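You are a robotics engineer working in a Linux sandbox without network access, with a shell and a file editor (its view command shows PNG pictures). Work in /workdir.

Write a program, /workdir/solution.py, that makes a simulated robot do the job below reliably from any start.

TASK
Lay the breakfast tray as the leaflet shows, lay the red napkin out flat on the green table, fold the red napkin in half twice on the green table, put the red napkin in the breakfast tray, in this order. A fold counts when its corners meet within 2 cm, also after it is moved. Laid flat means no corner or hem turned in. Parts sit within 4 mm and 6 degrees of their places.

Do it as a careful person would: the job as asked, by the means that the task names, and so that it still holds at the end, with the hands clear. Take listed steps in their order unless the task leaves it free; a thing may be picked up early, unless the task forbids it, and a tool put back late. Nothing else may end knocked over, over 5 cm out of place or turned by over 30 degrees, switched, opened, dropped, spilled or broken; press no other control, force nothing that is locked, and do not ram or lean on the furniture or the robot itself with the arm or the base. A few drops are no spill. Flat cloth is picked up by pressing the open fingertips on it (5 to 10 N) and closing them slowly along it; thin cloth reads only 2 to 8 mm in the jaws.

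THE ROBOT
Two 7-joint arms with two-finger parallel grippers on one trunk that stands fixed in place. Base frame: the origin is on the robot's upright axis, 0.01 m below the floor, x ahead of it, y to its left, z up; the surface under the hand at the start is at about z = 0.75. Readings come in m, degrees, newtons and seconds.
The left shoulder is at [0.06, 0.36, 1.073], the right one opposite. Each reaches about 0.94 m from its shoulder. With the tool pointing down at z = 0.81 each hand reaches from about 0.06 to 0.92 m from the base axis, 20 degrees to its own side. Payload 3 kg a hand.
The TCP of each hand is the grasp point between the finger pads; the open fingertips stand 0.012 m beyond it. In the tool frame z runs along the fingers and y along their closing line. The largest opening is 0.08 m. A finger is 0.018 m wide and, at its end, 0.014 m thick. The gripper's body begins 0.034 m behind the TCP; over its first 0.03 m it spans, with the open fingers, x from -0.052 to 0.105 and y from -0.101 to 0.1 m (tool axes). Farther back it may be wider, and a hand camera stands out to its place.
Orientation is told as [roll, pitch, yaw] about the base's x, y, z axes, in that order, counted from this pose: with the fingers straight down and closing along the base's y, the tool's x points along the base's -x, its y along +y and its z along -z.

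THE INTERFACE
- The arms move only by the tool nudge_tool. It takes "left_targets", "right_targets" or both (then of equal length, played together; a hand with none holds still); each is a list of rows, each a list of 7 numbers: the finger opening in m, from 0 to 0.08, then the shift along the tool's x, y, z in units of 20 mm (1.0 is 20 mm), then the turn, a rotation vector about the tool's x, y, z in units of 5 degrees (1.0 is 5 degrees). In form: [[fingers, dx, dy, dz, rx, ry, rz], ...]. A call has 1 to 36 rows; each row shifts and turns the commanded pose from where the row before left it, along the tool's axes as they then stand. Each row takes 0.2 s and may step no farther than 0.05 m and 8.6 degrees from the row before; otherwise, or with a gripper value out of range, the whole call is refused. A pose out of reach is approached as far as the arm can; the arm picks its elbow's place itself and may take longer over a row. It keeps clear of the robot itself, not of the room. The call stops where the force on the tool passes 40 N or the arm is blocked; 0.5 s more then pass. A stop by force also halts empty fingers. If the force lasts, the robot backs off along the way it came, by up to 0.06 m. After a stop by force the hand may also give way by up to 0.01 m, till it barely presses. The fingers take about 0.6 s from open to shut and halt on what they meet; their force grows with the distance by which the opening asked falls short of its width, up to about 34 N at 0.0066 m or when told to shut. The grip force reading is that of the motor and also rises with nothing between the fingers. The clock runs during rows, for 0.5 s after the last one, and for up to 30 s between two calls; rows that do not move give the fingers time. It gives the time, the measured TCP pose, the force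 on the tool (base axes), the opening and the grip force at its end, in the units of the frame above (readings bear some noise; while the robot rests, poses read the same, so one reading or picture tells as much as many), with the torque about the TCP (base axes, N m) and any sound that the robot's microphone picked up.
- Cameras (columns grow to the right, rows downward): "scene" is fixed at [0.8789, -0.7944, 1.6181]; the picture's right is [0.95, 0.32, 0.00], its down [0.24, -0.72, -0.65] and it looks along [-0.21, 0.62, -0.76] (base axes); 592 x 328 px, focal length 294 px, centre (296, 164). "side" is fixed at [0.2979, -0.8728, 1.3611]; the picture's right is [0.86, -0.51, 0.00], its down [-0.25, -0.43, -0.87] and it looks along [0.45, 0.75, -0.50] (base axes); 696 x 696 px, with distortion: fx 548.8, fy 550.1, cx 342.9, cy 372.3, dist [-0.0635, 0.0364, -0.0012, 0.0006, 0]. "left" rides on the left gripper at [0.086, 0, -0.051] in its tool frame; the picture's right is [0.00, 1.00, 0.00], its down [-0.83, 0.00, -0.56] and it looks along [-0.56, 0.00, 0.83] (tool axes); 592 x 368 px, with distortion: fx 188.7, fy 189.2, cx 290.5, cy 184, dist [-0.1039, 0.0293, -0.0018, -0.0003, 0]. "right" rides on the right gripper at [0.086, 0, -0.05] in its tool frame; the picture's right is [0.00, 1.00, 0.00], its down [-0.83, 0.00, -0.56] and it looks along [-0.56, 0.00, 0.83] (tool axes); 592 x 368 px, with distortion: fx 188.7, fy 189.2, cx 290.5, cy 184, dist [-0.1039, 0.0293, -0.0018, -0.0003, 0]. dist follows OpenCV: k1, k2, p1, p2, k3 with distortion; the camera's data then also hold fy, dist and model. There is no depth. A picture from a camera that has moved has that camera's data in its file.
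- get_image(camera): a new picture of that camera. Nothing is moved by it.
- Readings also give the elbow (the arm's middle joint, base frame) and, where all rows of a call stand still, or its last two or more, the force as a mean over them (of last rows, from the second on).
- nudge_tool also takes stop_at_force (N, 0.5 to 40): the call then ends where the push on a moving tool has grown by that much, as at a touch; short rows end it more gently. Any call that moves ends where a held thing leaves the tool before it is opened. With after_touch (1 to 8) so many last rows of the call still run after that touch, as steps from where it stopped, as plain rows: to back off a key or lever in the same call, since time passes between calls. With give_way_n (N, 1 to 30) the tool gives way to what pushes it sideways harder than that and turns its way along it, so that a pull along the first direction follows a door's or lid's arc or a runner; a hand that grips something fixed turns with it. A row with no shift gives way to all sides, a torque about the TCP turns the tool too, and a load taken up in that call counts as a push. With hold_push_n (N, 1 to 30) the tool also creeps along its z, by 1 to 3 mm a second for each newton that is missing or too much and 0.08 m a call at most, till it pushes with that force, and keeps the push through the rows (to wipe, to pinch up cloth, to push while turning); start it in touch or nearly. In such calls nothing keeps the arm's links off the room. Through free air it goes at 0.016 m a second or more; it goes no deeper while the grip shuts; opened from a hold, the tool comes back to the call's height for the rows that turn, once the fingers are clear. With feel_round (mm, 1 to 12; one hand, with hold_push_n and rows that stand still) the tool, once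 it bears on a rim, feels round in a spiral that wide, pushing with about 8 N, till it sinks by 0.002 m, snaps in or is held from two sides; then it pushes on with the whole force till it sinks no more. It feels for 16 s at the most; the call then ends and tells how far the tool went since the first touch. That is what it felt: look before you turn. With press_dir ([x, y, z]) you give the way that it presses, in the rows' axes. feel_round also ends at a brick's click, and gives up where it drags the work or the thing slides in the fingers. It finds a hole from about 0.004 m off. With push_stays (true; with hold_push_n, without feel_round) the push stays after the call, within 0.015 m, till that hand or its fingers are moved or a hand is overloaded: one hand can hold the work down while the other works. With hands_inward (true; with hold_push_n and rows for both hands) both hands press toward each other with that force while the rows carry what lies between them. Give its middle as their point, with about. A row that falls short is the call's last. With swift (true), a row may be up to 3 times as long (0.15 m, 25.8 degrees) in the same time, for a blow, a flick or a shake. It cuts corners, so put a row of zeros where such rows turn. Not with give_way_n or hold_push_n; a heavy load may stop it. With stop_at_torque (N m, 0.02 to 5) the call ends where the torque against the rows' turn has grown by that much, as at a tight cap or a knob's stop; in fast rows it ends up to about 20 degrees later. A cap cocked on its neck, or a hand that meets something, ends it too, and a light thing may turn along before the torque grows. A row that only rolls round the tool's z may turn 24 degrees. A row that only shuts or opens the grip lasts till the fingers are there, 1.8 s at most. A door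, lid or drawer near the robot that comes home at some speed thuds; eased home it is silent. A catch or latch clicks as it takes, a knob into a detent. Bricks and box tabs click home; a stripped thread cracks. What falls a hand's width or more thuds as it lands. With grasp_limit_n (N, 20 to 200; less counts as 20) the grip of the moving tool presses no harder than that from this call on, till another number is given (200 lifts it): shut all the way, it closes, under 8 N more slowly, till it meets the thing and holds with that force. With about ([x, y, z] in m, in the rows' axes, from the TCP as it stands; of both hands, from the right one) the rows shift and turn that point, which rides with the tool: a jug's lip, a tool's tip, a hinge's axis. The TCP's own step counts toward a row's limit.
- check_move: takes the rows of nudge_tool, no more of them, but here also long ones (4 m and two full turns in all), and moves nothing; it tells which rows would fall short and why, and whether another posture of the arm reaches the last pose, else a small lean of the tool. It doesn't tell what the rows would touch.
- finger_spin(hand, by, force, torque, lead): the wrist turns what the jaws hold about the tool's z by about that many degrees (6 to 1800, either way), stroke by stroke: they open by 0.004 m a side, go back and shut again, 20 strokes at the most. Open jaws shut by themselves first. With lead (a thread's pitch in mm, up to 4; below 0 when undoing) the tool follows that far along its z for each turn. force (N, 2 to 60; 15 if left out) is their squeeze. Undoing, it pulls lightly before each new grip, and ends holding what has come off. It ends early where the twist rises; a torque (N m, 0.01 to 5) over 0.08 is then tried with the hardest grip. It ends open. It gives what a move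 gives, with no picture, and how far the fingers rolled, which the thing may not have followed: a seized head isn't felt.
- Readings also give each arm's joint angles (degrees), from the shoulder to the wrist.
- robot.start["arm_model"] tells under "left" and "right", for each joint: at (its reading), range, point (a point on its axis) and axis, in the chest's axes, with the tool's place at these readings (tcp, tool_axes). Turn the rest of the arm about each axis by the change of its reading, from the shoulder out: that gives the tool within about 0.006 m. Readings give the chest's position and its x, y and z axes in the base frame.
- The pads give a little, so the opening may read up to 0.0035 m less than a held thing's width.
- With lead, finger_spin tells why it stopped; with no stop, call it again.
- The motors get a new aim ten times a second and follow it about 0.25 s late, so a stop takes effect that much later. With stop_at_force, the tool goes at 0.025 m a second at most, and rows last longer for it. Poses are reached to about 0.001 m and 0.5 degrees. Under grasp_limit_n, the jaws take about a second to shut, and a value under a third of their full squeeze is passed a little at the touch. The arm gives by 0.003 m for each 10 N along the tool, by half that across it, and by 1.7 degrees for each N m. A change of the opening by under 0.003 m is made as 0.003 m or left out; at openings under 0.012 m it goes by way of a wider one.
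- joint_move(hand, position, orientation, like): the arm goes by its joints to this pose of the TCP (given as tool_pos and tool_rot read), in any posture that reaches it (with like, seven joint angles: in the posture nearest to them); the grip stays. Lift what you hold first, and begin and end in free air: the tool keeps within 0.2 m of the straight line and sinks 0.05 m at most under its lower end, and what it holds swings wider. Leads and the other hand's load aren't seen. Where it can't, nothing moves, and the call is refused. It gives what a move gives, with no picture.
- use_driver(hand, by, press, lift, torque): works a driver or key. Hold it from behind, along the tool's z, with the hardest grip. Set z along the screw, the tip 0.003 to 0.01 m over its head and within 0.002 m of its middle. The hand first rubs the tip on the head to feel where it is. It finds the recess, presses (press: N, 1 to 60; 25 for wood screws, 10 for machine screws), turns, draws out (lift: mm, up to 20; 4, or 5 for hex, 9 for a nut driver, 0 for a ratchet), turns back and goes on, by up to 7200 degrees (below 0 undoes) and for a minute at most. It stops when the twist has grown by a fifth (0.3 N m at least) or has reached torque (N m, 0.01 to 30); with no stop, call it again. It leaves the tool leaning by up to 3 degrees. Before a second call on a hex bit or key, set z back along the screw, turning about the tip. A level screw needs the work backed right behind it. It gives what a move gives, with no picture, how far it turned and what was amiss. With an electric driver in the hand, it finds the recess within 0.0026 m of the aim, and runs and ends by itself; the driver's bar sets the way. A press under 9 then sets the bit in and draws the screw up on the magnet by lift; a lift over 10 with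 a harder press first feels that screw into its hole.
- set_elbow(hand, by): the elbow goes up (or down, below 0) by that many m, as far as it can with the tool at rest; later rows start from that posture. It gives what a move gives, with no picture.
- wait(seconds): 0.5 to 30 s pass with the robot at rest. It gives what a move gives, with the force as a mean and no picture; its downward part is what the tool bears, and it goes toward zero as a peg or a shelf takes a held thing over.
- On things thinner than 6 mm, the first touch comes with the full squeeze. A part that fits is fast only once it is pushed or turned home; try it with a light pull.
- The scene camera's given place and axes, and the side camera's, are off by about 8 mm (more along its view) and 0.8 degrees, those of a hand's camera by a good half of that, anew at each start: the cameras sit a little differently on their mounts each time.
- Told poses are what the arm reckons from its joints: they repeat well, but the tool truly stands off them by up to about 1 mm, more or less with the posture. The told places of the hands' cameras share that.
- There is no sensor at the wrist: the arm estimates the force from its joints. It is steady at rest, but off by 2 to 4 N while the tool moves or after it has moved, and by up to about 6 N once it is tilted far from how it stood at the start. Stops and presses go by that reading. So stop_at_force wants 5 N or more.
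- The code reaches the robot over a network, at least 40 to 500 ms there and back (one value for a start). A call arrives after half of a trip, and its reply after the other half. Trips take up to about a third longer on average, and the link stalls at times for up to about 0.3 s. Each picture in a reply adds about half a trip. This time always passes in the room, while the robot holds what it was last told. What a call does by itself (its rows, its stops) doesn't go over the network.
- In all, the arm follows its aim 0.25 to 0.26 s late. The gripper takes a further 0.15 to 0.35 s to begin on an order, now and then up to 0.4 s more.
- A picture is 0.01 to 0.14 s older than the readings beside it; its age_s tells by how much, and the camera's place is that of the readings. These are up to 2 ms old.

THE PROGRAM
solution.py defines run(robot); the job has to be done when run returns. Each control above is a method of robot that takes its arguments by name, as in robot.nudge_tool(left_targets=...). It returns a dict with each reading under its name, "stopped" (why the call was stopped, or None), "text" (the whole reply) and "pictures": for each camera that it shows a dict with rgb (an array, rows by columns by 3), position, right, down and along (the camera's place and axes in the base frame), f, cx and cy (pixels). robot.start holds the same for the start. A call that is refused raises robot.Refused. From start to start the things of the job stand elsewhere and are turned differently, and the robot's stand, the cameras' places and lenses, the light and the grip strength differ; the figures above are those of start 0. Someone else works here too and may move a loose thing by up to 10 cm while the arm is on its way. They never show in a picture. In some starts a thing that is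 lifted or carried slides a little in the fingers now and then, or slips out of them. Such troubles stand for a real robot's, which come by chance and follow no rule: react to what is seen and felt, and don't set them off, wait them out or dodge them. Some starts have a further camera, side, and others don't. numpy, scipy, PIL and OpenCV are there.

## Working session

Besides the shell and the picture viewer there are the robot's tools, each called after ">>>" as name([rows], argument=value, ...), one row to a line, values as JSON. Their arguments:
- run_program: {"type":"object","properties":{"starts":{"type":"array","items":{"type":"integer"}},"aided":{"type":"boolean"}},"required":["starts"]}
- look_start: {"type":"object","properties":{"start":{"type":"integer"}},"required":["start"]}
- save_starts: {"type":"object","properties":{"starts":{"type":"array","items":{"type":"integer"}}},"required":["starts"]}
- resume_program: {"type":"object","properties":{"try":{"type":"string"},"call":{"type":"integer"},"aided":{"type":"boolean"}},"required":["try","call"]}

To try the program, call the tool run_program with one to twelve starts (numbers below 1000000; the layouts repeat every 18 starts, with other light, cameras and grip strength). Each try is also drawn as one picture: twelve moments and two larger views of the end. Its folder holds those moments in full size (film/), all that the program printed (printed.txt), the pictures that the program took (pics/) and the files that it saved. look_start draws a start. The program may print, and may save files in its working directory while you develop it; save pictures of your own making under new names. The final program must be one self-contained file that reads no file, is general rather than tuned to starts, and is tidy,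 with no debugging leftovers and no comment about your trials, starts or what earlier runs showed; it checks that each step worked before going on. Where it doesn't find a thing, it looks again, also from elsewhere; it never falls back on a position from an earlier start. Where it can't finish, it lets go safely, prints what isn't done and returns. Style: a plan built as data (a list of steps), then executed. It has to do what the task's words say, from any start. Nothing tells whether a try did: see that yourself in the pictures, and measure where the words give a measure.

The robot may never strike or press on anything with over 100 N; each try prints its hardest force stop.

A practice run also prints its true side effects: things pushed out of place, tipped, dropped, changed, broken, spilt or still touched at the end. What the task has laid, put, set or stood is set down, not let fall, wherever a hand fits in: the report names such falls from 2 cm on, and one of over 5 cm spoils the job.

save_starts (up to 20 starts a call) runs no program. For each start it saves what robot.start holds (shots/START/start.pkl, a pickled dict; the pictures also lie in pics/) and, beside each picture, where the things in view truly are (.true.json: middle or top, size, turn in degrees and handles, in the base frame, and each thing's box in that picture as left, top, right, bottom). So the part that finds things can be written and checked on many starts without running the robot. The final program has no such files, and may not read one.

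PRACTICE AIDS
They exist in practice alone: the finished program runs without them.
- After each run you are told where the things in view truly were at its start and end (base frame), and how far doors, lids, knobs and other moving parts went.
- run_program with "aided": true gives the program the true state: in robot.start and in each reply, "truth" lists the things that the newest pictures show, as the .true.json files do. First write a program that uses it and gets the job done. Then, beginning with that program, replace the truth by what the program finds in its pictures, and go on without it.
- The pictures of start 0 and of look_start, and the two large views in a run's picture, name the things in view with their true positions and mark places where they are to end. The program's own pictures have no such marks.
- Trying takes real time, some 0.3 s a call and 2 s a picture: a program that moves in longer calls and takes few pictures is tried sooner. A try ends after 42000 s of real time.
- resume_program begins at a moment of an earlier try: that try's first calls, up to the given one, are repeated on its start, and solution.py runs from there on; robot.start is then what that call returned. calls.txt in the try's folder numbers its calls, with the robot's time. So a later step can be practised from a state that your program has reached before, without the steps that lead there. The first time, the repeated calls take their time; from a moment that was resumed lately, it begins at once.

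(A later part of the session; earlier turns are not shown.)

```bash
cd /workdir && cat src/90_napkin.py
```

```text
# ---------------------------------------------------------------- spreading the napkin

NARROW_GAP, WIDE_GAP = 0.048, 0.066
ALMOST_OPEN = 0.85
BY_A_HEM = Drape(0.36, 0.37, 0.39, 0.04, 0, [face_to_face(0.33, -90), side_by_side(-0.165), side_by_side(0.165)])
BY_A_DIAGONAL = Drape(0.29, 0.48, 0.32, 0.05, 0, [])
BY_A_CORNER = Drape(0.46, 0.2, 0.47, 0.03, 0, [])
SHAKING_HEIGHT = 0.42


def hem_likeness(first, second):
    """How much two corners of the outline look like the ends of one hem, from 0 to 1."""
    ends = [a.squareness * (1 + 2 * np.exp(-(angle_between(a.sides, b.point - a.point).min() / 18) ** 2))
            for a, b in ((first, second), (second, first))]
    return (sum(ends) + 4 * np.exp(-((norm(first.point - second.point) - NAPKIN) / 0.13) ** 2)) / 10


def count_near(point, others):
    return sum(norm(p[:2] - point[:2]) < 0.09 for p in others)


def has_room(bench, hand, pinch):
    """Whether the hand gets to this pinch on the table or in the tray's bed, clear of other things."""
    tips = placed(tool_frame(pinch.pose), finger_points(pinch.gap))
    return (bench.room(hand, pinch.pose) > 0 and bench.within_edges(tips).min() > 0.002
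            and bench.clearance(tips) > -TRAY_FLOOR - 0.004
            and norm(bench.arms.outward(hand, pinch.pose)) > LOW_RANGE[0] - 0.03)


def corner_pinches(bench, sheet, hand, corner, toward, turn):
    """The pinches of a corner after which the hand can turn that much, each with its cost, the best first.

    Narrow jaws take the top layer alone. They open wider where they close aslant to the weave or have missed.
    """
    side = min(corner.sides, key=lambda direction: angle_between(direction, toward))
    options = []
    for askew in range(0, 360, 15):
        gap = min(NARROW_GAP + 0.006 * (count_near(corner.point, bench.tried) + (20 < askew % 90 < 70)), WIDE_GAP)
        yaw = wrapped(bearing(side) + 90 + askew, MIDDLE_YAW[hand])
        site = sheet.pinch_site(corner.point, yaw, gap) if abs(yaw + turn - MIDDLE_YAW[hand]) < 115 else None
        if site is None:
            continue
        still = np.sign((site - corner.point) @ heading(yaw + 90))
        pinch = Pinch(bench.reaching(hand, at_height(site, bench.top + FINGERTIP), yaw), gap, still)
        costs = [0.04 * (askew % 180 > 0 and corner.squareness > SQUARE_ENOUGH / 2), abs(wrapped(askew, 0, 180)) / 2000,
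                 norm(site - corner.point), 2 * max(EASY_RANGE[0] - norm(bench.arms.outward(hand, site)), 0),
                 abs(yaw + turn) / 20000, abs(pinch.pose[4]) / 600, 0.02 * bench.times_tried(pinch.pose)]
        if has_room(bench, hand, pinch):
            options.append((sum(costs), pinch))
    return sorted(options, key=lambda option: option[0])


def promise(bench, pair):
    """How well a lift by these two corners should go, given what has been tried."""
    return hem_likeness(*pair) - 0.06 * sum(count_near(corner.point, bench.tried + bench.last_held) for corner in pair)


def lanes_for_hems(bench):
    """The best lanes for laying the napkin by a hem, away from the robot and toward it."""
    facings = bearing(bench.table[:, 0]) + np.arange(-30, 21, 10)
    return [find_lanes(bench, side_by_side(0), BY_A_HEM, facings + way)[0][1] for way in (0, 180)]


def turn_on_table(bench, sheet, turn):
    """Press on the napkin with both hands and turn it, on the way to where it has most room; tells if they could."""
    shift = np.mean(lanes_for_hems(bench), axis=0)[:2] - sheet.middle[:2]
    for share, askew in product((1, 0.7), (0, -15, 15)):
        presses = {}
        for hand, side in SIDE.items():
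            outward = side * heading(90 - share * turn / 2 + askew)
            for distance in np.arange(0.06, 0.15, 0.01):
                press = Pinch(pose(sheet.middle + distance * outward + FINGERTIP * UP, bearing(-outward)), 0.02, 0)
                if sheet.chart.read(sheet.depth, press.pose[:3]) > 0.028 and has_room(bench, hand, press):
                    presses[hand] = press
        if len(presses) < 2:
            continue
        hands = Lift(bench, presses, 0)
        start = hands.place
        goal = start + [*np.clip(shift, -0.06, 0.06), 0, share * turn, 0]
        if hands.fits(start, goal):
            hands.get_ready(ELBOW_OUT)
            if hands.can_pass(start, goal):
                motions = [level_frame(place[:3], place[3]) @ level_frame(-start[:3])
                           for place in np.linspace(start, goal, 8)[1:]]
                hands.press_and_slide(dict.fromkeys(HANDS, motions))
                for poses in bench.tried, bench.last_held:
                    poses[:] = [carried(p, motions[-1]) for p in poses]
                return True
    return False


def bring_hem_round(bench, sheet):
    """Turn the napkin till its most promising hem can be lifted; gives its outline.

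    The far hem is laid with the longest run, so a near one goes there, too, once it has been laid in vain.
    """
    def turn_for(pair):
        across = np.cross(pair[0].point - pair[1].point, UP)
        turn = -bearing(across * np.sign(across @ (pair[0].point - sheet.middle)))
        in_vain = sheet.openness > ALMOST_OPEN and all(count_near(corner.point, bench.last_held) for corner in pair)
        return np.clip(turn, -80, 80) if 50 < abs(turn) <= (180 if in_vain else 130) else 0

    for _ in range(2):
        best = max(combinations(sheet.corners, 2), default=None,
                   key=lambda pair: promise(bench, pair) - 0.04 * bool(turn_for(pair)))
        if not (best and hem_likeness(*best) > 0.55 and turn_for(best) and turn_on_table(bench, sheet, turn_for(best))):
            break
        sheet = look_at_napkin(bench)
    return sheet


def lifts_by_two_corners(bench, sheet, turn_over):
    """Lifts by two corners of the outline that lie about side by side, the most promising first.

    The held hem leads, unless the napkin is to be turned over. A mere bundle is not laid close to the near edge.
    """
    pairs = [(a, b) for a, b in product(sheet.corners, repeat=2)
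             if norm(a.point - b.point) > 0.2 and abs(bearing(a.point - b.point) - 90) < 60]
    away, toward = lanes_for_hems(bench)
    for left, right in sorted(pairs, key=lambda pair: -promise(bench, pair))[:8]:
        ahead = bearing(left.point - right.point) - 90
        behind_hem = (sheet.middle - left.point) @ heading(ahead)
        taut = hem_likeness(left, right) > 0.6 and abs(norm(left.point - right.point) - NAPKIN) < 0.018
        is_near = behind_hem > (0.02 if bench.within_edges(toward[:3]) > 0.12 else 0.08)
        lane = toward if is_near != turn_over else away
        turn = wrapped(lane[3], 0, 180) - ahead
        options = product(corner_pinches(bench, sheet, "left", left, right.point - left.point, turn)[:12],
                          corner_pinches(bench, sheet, "right", right, left.point - right.point, turn)[:12])
        lifts = (Lift(bench, {"left": a, "right": b}, lane[3] - turn)
                 for (_, a), (_, b) in sorted(options, key=lambda pair: pair[0][0] + pair[1][0]))
        for lift in islice((lift for lift in lifts if lift.span() > LEAST_SPAN and lift.fits(lift.place)), 2):
            length = NAPKIN + FINGERTIP - abs((lift.place[:3] - left.point) @ heading(ahead))
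            drape = BY_A_HEM._replace(length=length, run=length)
            if lift.fits(*way_up(lift, lane), *descent(lane, drape)):
                yield lift, lane, drape, taut


def way_up(lift, lane):
    return behind(lift.place, 0, 0.3), behind(lane, 0.17, SHAKING_HEIGHT)


def hang_by_two_corners(bench, lift, lane, drape, taut):
    """Lift the napkin, shake it out unless it hangs taut, and lay it down with a long run if there is room for one."""
    lift.take()
    times = {hand: count_near(pinch.pose, bench.last_held) + 1 + (bench.arms.opening(hand) > ONE_LAYER_READS)
             for hand, pinch in lift.pinches.items()}
    lift.lead(*way_up(lift, lane), speed=0.2)
    span = lift.span()
    if not taut:
        lift.shake(-0.08 * UP)
        lift.check()
        lift.stretch()
        lift.shake(-0.09 * bench.table[:3, 0])
    hanging = BY_A_DIAGONAL if lift.span() + 2 * drape.length > 2.9 * NAPKIN else drape
    for way in ways_to_lay(bench, lift.stance(), hanging, [lane[3]]):
        if lift.can_pass(*descent(*way)):
            lane, drape = way
            break
    else:
        lift.set_apart(span)
    lift.lay(behind(lane, SPLAY, drape.height), drape._replace(run=drape.run - SPLAY), 0.15)
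    lift.let_go_of_hem()
    lift.rise()
    bench.tried, bench.last_held = [], [bench.arms.aim[hand] for hand in HANDS for _ in range(times[hand])]


def hang_by_one_corner(bench, sheet):
    """Lift the napkin by one point and lay it across the table at full length: its far tip is then a corner."""
    options = []
    for hand in HANDS:
        stance = {hand: pose([0, 0, 0], MIDDLE_YAW[hand])}
        tightness, lane = find_lanes(bench, stance, BY_A_CORNER, (-105, -90, -75, 75, 90, 105))[0]
        options += [(cost - 0.02 * corner.squareness + 0.05 * tightness, hand, pinch, lane) for corner in sheet.corners
                    for cost, pinch in corner_pinches(bench, sheet, hand, corner, sheet.middle - corner.point, 0)]
    if not options:
        raise Setback("no hand can take the napkin where it lies")
    _, hand, pinch, lane = min(options, key=lambda option: option[0])
    lift = Lift(bench, {hand: pinch}, lane[3] + pinch.pose[5] - MIDDLE_YAW[hand])
    lift.get_ready(ELBOW_UP)
    lift.take()
    lift.lead(behind(lift.place, 0, 0.3), behind(lane, 0.25, 0.53), speed=0.2)
    lift.shake(-0.1 * UP)
    lift.check()
    lift.lay(lane, BY_A_CORNER, 0.17)
    lift.push_over()
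    bench.tried, bench.last_held, bench.outcomes = [], [], []


def uncover(bench, part):
    """Lift the napkin off the part and lay it back toward its own middle."""
    sheet, hidden = Sheet(bench, bench.views), at_height(bench.parts[part][:3, 3], bench.top)
    away = unit(sheet.middle - hidden)
    beside = [Corner(hidden + distance * away, [away], 0) for distance in (0.08, 0.1, 0.12)]
    bench.note_heights()
    options = [(cost + norm(spot.point - hidden), hand, pinch) for spot, hand in product(beside, HANDS)
               for cost, pinch in corner_pinches(bench, sheet, hand, spot, away, 0)]
    if options:
        _, hand, pinch = min(options, key=lambda option: option[0])
        lift = Lift(bench, {hand: pinch._replace(still=0)}, bearing(away))
        lift.get_ready(ELBOW_UP)
        lift.take()
        lift.lead(behind(lift.place, 0, 0.12), behind(lift.place, -0.08, 0.12), behind(lift.place, -0.12, 0.05),
                  speed=0.06)
        lift.push_over()


def shake_out(bench, sheet):
    """Lift the napkin by two corners, or by one where that isn't possible or has not opened it for long.

    If it has often come out almost flat, it is turned over: a corner that curls under then curls up.
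    """
    bench.outcomes.append(sheet.openness > ALMOST_OPEN)
    if len(bench.outcomes) < 10 or any(bench.outcomes[-10:]):
        sheet = bring_hem_round(bench, sheet)
        turn_over = bench.outcomes[-1] and sum(bench.outcomes) % 6 == 5
        for lift, lane, drape, taut in islice(lifts_by_two_corners(bench, sheet, turn_over), 5):
            lift.get_ready(ELBOW_UP)
            if lift.can_pass(*way_up(lift, lane), *descent(lane, drape)):
                return hang_by_two_corners(bench, lift, lane, drape, taut)
    hang_by_one_corner(bench, sheet)


def pressing(bench, hand, point, inward, stroke):
    """Shut fingertips on the cloth, as near to the point as they can stand and then go outward by the stroke."""
    for inset, yaw in product(np.arange(0, 0.11, 0.015), (90, 45, 0)):
        site = at_height(point + inset * inward, bench.top + FINGERTIP)
        end = Pinch(bench.reaching(hand, site, bearing(bench.table[:, 0]) - SIDE[hand] * yaw), 0.0, 0)
        start = end._replace(pose=carried(end.pose, level_frame(stroke * inward)))
        if has_room(bench, hand, end) and has_room(bench, hand, start):
            return start
    return None


def pull_taut(bench, ends, slack):
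    """Hold one end down and stroke this much slack out toward the other, which has more room; tells if it could."""
    off_things = bench.chart.distance_to(bench.fixed > 0)
    fixed, loose = sorted(ends, key=lambda end: min(bench.within_edges(end), bench.chart.read(off_things, end),
                                                    end[0] - EASY_RANGE[0] + 0.05))
    way = unit(loose - fixed)
    holder, stroker = HANDS if way[1] < 0 else HANDS[::-1]
    presses = {holder: pressing(bench, holder, fixed + 0.03 * way, way, 0),
               stroker: pressing(bench, stroker, loose - max(0.015, 0.03 - slack) * way, -way, slack)}
    if any(press is None for press in presses.values()):
        return False
    hands = Lift(bench, presses, 0)
    hands.get_ready(ELBOW_OUT)
    if not hands.can_pass(hands.place):
        return False
    hands.press_and_slide({holder: [np.eye(4)], stroker: [level_frame(slack * way)]})
    return True


def smooth_out(bench):
    """Pull an almost open napkin along its shorter diagonal till it lies flat and square; gives its outline."""
    pulled = np.zeros(2)
    for pulls_left in range(4, -1, -1):
        sheet = look_at_napkin(bench)
        corners, _, tips, stray, bluntness = sheet.quadrangle(0)
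        ends = corners if stray < 0.012 else tips
        diagonals = norm(ends[:2] - ends[2:])
        shorter = diagonals.argmin()
        slack = (diagonals.max() if is_flat(sheet) else DIAGONAL + 0.008) - diagonals[shorter]
        helps = (sheet.openness > ALMOST_OPEN and bluntness.max() < 0.02 and 0.007 < slack < 0.06
                 and abs(diagonals[shorter] - pulled[shorter]) > 0.003)
        if not (helps and pulls_left and pull_taut(bench, ends[shorter::2], slack)):
            break
        pulled[shorter] = diagonals[shorter]
    return sheet


def spread_napkin(bench):
    """Hang the napkin from its corners, lay it down and smooth it, till it lies flat where it can be folded."""
    bench.map_table(bench.look_around(STANDPOINTS[0]))
    for _ in range(8):
        sheet = smooth_out(bench)
        leeway = np.interp(sum(bench.outcomes), (4, 10), (0, 0.004))
        if is_flat(sheet, leeway) and any(lifts_to_fold(bench, sheet, FIRST_FOLD)):
            bench.tried, bench.outcomes = [], []
            return
        shake_out(bench, sheet)
    raise Setback("the napkin does not lie flat")


# ---------------------------------------------------------------- folding the napkin

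# A fold halves the napkin's length. The first one is laid askew, so that the hands can stand
# one behind the other for the second without the arms meeting.
Fold = namedtuple("Fold", "width gap closing drape facings")
FIRST_FOLD = Fold(NAPKIN, 0.052, Lift.close, Drape(0.185, 0.37, 0.31, 0.028, 55, [face_to_face(0.15, 0)]),
                  (-48, -56, -64, 116, 124, 132))
SECOND_FOLD = Fold(NAPKIN / 2, OPEN, Lift.gather, Drape(0.175, 0.26, 0.31, 0.028, 55, [{"right": pose([0, 0, 0], 60)}]),
                   (0, 180))
HEM_INSET, CREASE_INSET = 0.018, 0.011
FOLDING_HEIGHT = 0.21


def lifts_to_fold(bench, sheet, fold):
    """Lifts by both ends of the line that the fold is to lie on, with their lanes; the roomiest first.

    The half with a curled corner goes in front, so that it ends underneath. After a miss, the fingers shift a little.
    """
    yaw, doubled = bearing(bench.table[:, 0]), fold.width < NAPKIN
    quadrangle = sheet.quadrangle(wrapped(bench.creases[0] + 90, yaw, 180) if doubled else yaw)
    if not is_rectangle(quadrangle, NAPKIN, fold.width, 0.02):
        return
    ends = dict(zip(HANDS, quadrangle.corners.reshape(2, 2, 3).mean(axis=1)))
    ahead = bearing(ends["left"] - ends["right"]) - 90
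    pinches, aside = {}, (0, 0.003, -0.003)[len(bench.tried) % 3] * heading(ahead)
    for hand in HANDS:
        inward = unit(ends[other(hand)] - ends[hand])
        on_crease = doubled and inward @ heading(bench.creases[0]) < 0
        inset = np.median((sheet.edge[norm(sheet.edge - ends[hand]) < 0.05] - ends[hand]) @ inward)
        site = ends[hand] + (inset + (CREASE_INSET if on_crease else HEM_INSET)) * inward + aside
        reads = (ONE_LAYER_READS if doubled and not on_crease else CLOTH_READS[0], STALLED_READS)
        pinches[hand] = Pinch(pose(at_height(site, bench.top + FINGERTIP), bearing(inward)), fold.gap, 0, reads)
        if not has_room(bench, hand, pinches[hand]):
            return
    ways = ways_to_lay(bench, Lift(bench, pinches, ahead).stance(), fold.drape, yaw + np.array(fold.facings))
    if quadrangle.bluntness.max() > 0.008:
        curled_side = 0 if quadrangle.bluntness.argmax() in (0, 3) else 180
        ways.sort(key=lambda way: abs(wrapped(way[0][3] - yaw - curled_side)) > 90)
    for share, (lane, drape) in product((1, 0.7, 0.4), ways):
        lane = lane * [1, 1, 1, 1, share]
        lift = Lift(bench, pinches, ahead + lane[3] - wrapped(lane[3], yaw, 180))
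        if lift.fits(behind(lift.place, 0, FOLDING_HEIGHT), *descent(lane, drape)):
            yield lift, lane, drape


def fold_napkin(bench, fold):
    """Raise the napkin by its middle line, so that the halves come together, and lay it down doubled."""
    sheet = look_at_napkin(bench)
    for lift, *_ in islice(lifts_to_fold(bench, sheet, fold), 1):
        lift.get_ready(ELBOW_OUT)
        sheet = lift.look_closely(sheet)
    for lift, lane, drape in lifts_to_fold(bench, sheet, fold):
        if lift.can_pass(behind(lift.place, 0, FOLDING_HEIGHT), *descent(lane, drape)):
            break
    else:
        shake_out(bench, look_at_napkin(bench))
        raise Undone("the napkin does not lie ready for this fold")
    lift.take(fold.closing)
    bench.creases = lane[3] + np.r_[0, bench.creases[0] - lift.place[3]]
    lift.lead(behind(lift.place, 0, FOLDING_HEIGHT), speed=0.1)
    lift.lay(lane, drape, 0.08)
    lift.check()
    lift.push_over()
    bench.tried, bench.last_held = [], list(bench.arms.aim.values()) * 2


def judge_fold(bench, sheet, fold):
    """Where corners do not meet, one layer stands out, and the outline is larger than half of what it was."""
    _, sides, _, stray, _ = sheet.quadrangle(bench.creases[0])
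    excess = (sides - [NAPKIN / 2, fold.width] * 2) / np.sqrt([1, 2 * fold.width / NAPKIN] * 2)
    if abs(excess).max() > 0.0105 or stray > 0.013:
        raise Undone("the fold is askew")


def check_fold(bench, fold):
    judge_fold(bench, look_at_napkin(bench), fold)


def straighten(bench):
    """Pull the once folded napkin out to its length, if a pinch has left a ridge in it."""
    ends = look_at_napkin(bench).quadrangle(bench.creases[0]).corners.reshape(2, 2, 3).mean(axis=1)
    slack = NAPKIN + 0.008 - norm(ends[0] - ends[1])
    if len(bench.tried) > 2 or slack > 0.1 or slack > 0.016 and not pull_taut(bench, ends, slack):
        raise Undone("the folded napkin is rumpled")


# ---------------------------------------------------------------- putting the napkin in the tray

PACKET_REACH = 0.13
TIP_LENGTH = 0.021


def packet_frame(bench, sheet):
    """The twice folded napkin's frame: under its middle, x toward the tip in which the creases meet."""
    quadrangle = sheet.quadrangle(bench.creases[0])
    if not is_rectangle(quadrangle, NAPKIN / 2, NAPKIN / 2, 0.04):
        raise Undone("the napkin is no longer neatly folded")
    middle = bench.napkin = at_height(quadrangle.corners.mean(axis=0), bench.top)
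    tip = max(quadrangle.corners, key=lambda corner: corner @ sum(map(heading, bench.creases)))
    return level_frame(middle, bearing(tip - middle))


def look_down(bench, where):
    """Look straight down on this frame with the right hand's camera."""
    yaw = bearing(bench.tray[:, 0]) + 45
    bench.arms.gap["right"] = OPEN
    bench.send("right", pose(at_height(where[:3, 3], bench.top + 0.2) + 0.055 * heading(yaw), yaw, 20))
    return [bench.arms.look("right")]


def slide_packet(bench, packet, *goals):
    """Press on the middle of the folded napkin, which holds its layers together, and slide it through these frames."""
    def comfort(hand):
        stretches = [norm(bench.arms.outward(hand, where[:3, 3])) for where in (packet, *goals)]
        return min(min(stretches) - EASY_RANGE[0], EASY_RANGE[1] - max(stretches), 0.05) - 0.03 * SIDE[hand]

    hand, turn = max(HANDS, key=comfort), bearing((goals[-1] @ inverse(packet))[:, 0])
    press = Lift(bench, {hand: Pinch(pose(packet[:3, 3] + UP * FINGERTIP, MIDDLE_YAW[hand] - turn / 2), OPEN)}, 0)
    press.get_ready(ELBOW_OUT)
    press.press_and_slide({hand: [goal @ inverse(packet) for goal in goals]})
    bench.creases, bench.napkin = bench.creases + turn, goals[-1][:3, 3]


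def comb_corners(bench):
    """Slide the folded napkin's loose corners out over the table's edge and back, so that none stays tucked under."""
    def room_on_way(spot):
        return bench.chart.read(off_things, np.linspace(packet[:3, 3], spot[:3, 3], 5)[1:]).min()

    packet = packet_frame(bench, look_at_napkin(bench))
    off_things = bench.chart.distance_to(bench.fixed > 0)
    spot = max((bench.table @ level_frame([PACKET_REACH + 0.02 - bench.table_half[0], along, 0])
                for along in np.arange(-0.3, 0.3, 0.02)), key=room_on_way)
    slide_packet(bench, packet, spot, spot @ level_frame([-0.02 - PACKET_REACH / 2, 0, 0]), spot)


def draw_over_rim(bench, sheet, entered):
    """Take the folded napkin's tip, where all layers hang together, from both sides and draw it low into the tray."""
    way = bearing(entered[:, 0])
    edge = placed(inverse(entered), sheet.edge)
    along = edge[:, 0].max() - TIP_LENGTH
    across = edge[edge[:, 0] > along - 0.01, 1]
    site = at_height(placed(entered, [along, (across.min() + across.max()) / 2, 0]), bench.top + FINGERTIP)
    lift = Lift(bench, {"right": Pinch(pose(site, way + 180), OPEN)}, way)
    lift.get_ready(ELBOW_OUT)
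    lift.take(Lift.nip)
    end = np.r_[placed(entered, [PACKET_REACH - TIP_LENGTH - 0.005, 0, 0])[:2], TRAY_FLOOR + 0.022, way, 0]
    left = norm((end - lift.place)[:2])
    lift.lead(behind(lift.place, 0, 0.04), behind(end, 0.8 * left, 0.065), behind(end, 0.45 * left, 0.065),
              behind(end, 0.15 * left, 0.045), end, speed=0.05)
    lift.check()
    bench.arms.jaws({"right": OPEN}, 4)
    lift.rise()


def by_the_bed(bench, inward=0.0, aside=0.0, turn=0.0):
    """A frame near the middle of the tray's bed; its x points the way that the napkin comes in."""
    return bench.tray @ level_frame([TRAY_BED[0], 0, 0], -90) @ level_frame([inward, aside, 0], turn)


def put_napkin_in_tray(bench):
    """Slide the folded napkin up to the tray, draw it in tip first and turn it square, so that no layer hangs free."""
    packet = packet_frame(bench, look_at_napkin(bench))
    bench.follow_tray(look_down(bench, by_the_bed(bench)))
    progress = (inverse(by_the_bed(bench)) @ packet)[0, 3]
    if progress < -TRAY_HALF[1] - NAPKIN / 4:
        waiting = by_the_bed(bench, -TRAY_HALF[1] - 0.04 - PACKET_REACH, -0.01)
        slide_packet(bench, packet, waiting)
        packet = waiting
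    if progress < -0.04:
        draw_over_rim(bench, Sheet(bench, look_down(bench, packet)), by_the_bed(bench, -0.01, -0.01))
    for _ in range(3):
        sheet = Sheet(bench, look_down(bench, by_the_bed(bench)), TRAY_FLOOR)
        bench.follow_tray(sheet.views)
        packet = packet_frame(bench, sheet)
        if abs(placed(inverse(by_the_bed(bench)), sheet.edge)[:, :2]).max() < TRAY_HALF[1]:
            return judge_fold(bench, sheet, SECOND_FOLD)
        goal = by_the_bed(bench, turn=45)
        turn = bearing((goal @ inverse(packet))[:, 0])
        slide_packet(bench, packet, packet @ level_frame([0, 0, 0], 0.7 * turn), goal)
    raise Undone("the napkin does not lie within the tray")
```

```bash
cd /workdir && cat src/95_plan.py
```

```text
# ---------------------------------------------------------------- the plan

# After a setback, the work goes on so many steps back.
Step = namedtuple("Step", "name action arguments attempts back", defaults=[0])

PLAN = [
    Step("find the table and the tray", Bench.get_bearings, (), 3),
    Step("stand the juice glass in the tray", lay_part, (GLASS, 0), 10),
    Step("stand the egg cup in the tray", lay_part, (CUP, 1), 10),
    Step("stand the honey jar in the tray", lay_part, (JAR, 2), 10),
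    Step("stand the salt shaker in the tray", lay_part, (SHAKER, 3), 10),
    Step("set the egg in its cup", lay_part, (EGG, CUP), 10),
    Step("chart the cleared table", Bench.survey, (STANDPOINTS[0],), 3),
    Step("lay the napkin out flat", spread_napkin, (), 100),
    Step("fold the napkin in half", fold_napkin, (FIRST_FOLD,), 30, back=1),
    Step("check the first fold", check_fold, (FIRST_FOLD,), 30),
    Step("straighten the folded napkin", straighten, (), 50),
    Step("fold the napkin in half again", fold_napkin, (SECOND_FOLD,), 40, back=1),
    Step("check the second fold", check_fold, (SECOND_FOLD,), 30),
    Step("comb the napkin's corners out", comb_corners, (), 30),
    Step("check the folded napkin", check_fold, (SECOND_FOLD,), 30),
    Step("put the napkin in the tray", put_napkin_in_tray, (), 20),
]
PATIENCE = 14000


def free_hands(bench):
    """Set down whatever the hands still hold, open them and raise them clear."""
    arms = bench.arms
    if bench.table is None:
        return
    arms.rest(1.0)
    holding = [hand for hand in HANDS if arms.gap[hand] == 0 and arms.opening(hand) > 0.001]
    if holding and bench.napkin is not None:
        middle = np.mean([arms.aim[hand][:3] for hand in holding], axis=0)
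        if middle[2] > bench.top + OVER_THINGS:
            arms.follow({hand: [arms.aim[hand] + np.r_[(bench.napkin - middle)[:2], 0, 0, 0, 0]] for hand in holding}, 0.1)
    if holding:
        arms.follow({hand: [at_height(arms.aim[hand], min(arms.aim[hand][2], bench.top + 0.04))] for hand in holding},
                    0.025, stop_at_force=8)
    shut = [hand for hand in HANDS if arms.gap[hand] == 0]
    if shut:
        arms.jaws({hand: min(arms.opening(hand) + 0.025, OPEN) for hand in shut}, 3)
    arms.follow({hand: [bench.aloft(hand, arms.aim[hand], OVER_THINGS)] for hand in HANDS}, 0.1)


def run(robot):
    bench = Bench(robot)
    attempts, current = [0] * len(PLAN), 0
    while current < len(PLAN) and attempts[current] < PLAN[current].attempts and bench.arms.state["time_s"] < PATIENCE:
        step = PLAN[current]
        attempts[current] += 1
        try:
            step.action(bench, *step.arguments)
            current += 1
        except (Setback, robot.Refused) as trouble:
            print(f"{step.name}: {trouble}")
            free_hands(bench)
            if isinstance(trouble, Blocked) and bench.heights is not None:
                bench.untangle()
            current -= step.back
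            if isinstance(trouble, Undone):
                current = [step.action for step in PLAN].index(spread_napkin)
    if bench.table is not None:
        bench.arms.follow({hand: bench.route(hand, bench.parked(hand), OVER_THINGS) for hand in HANDS}, 0.24)
    for step in PLAN[current:]:
        print("not done:", step.name)
```

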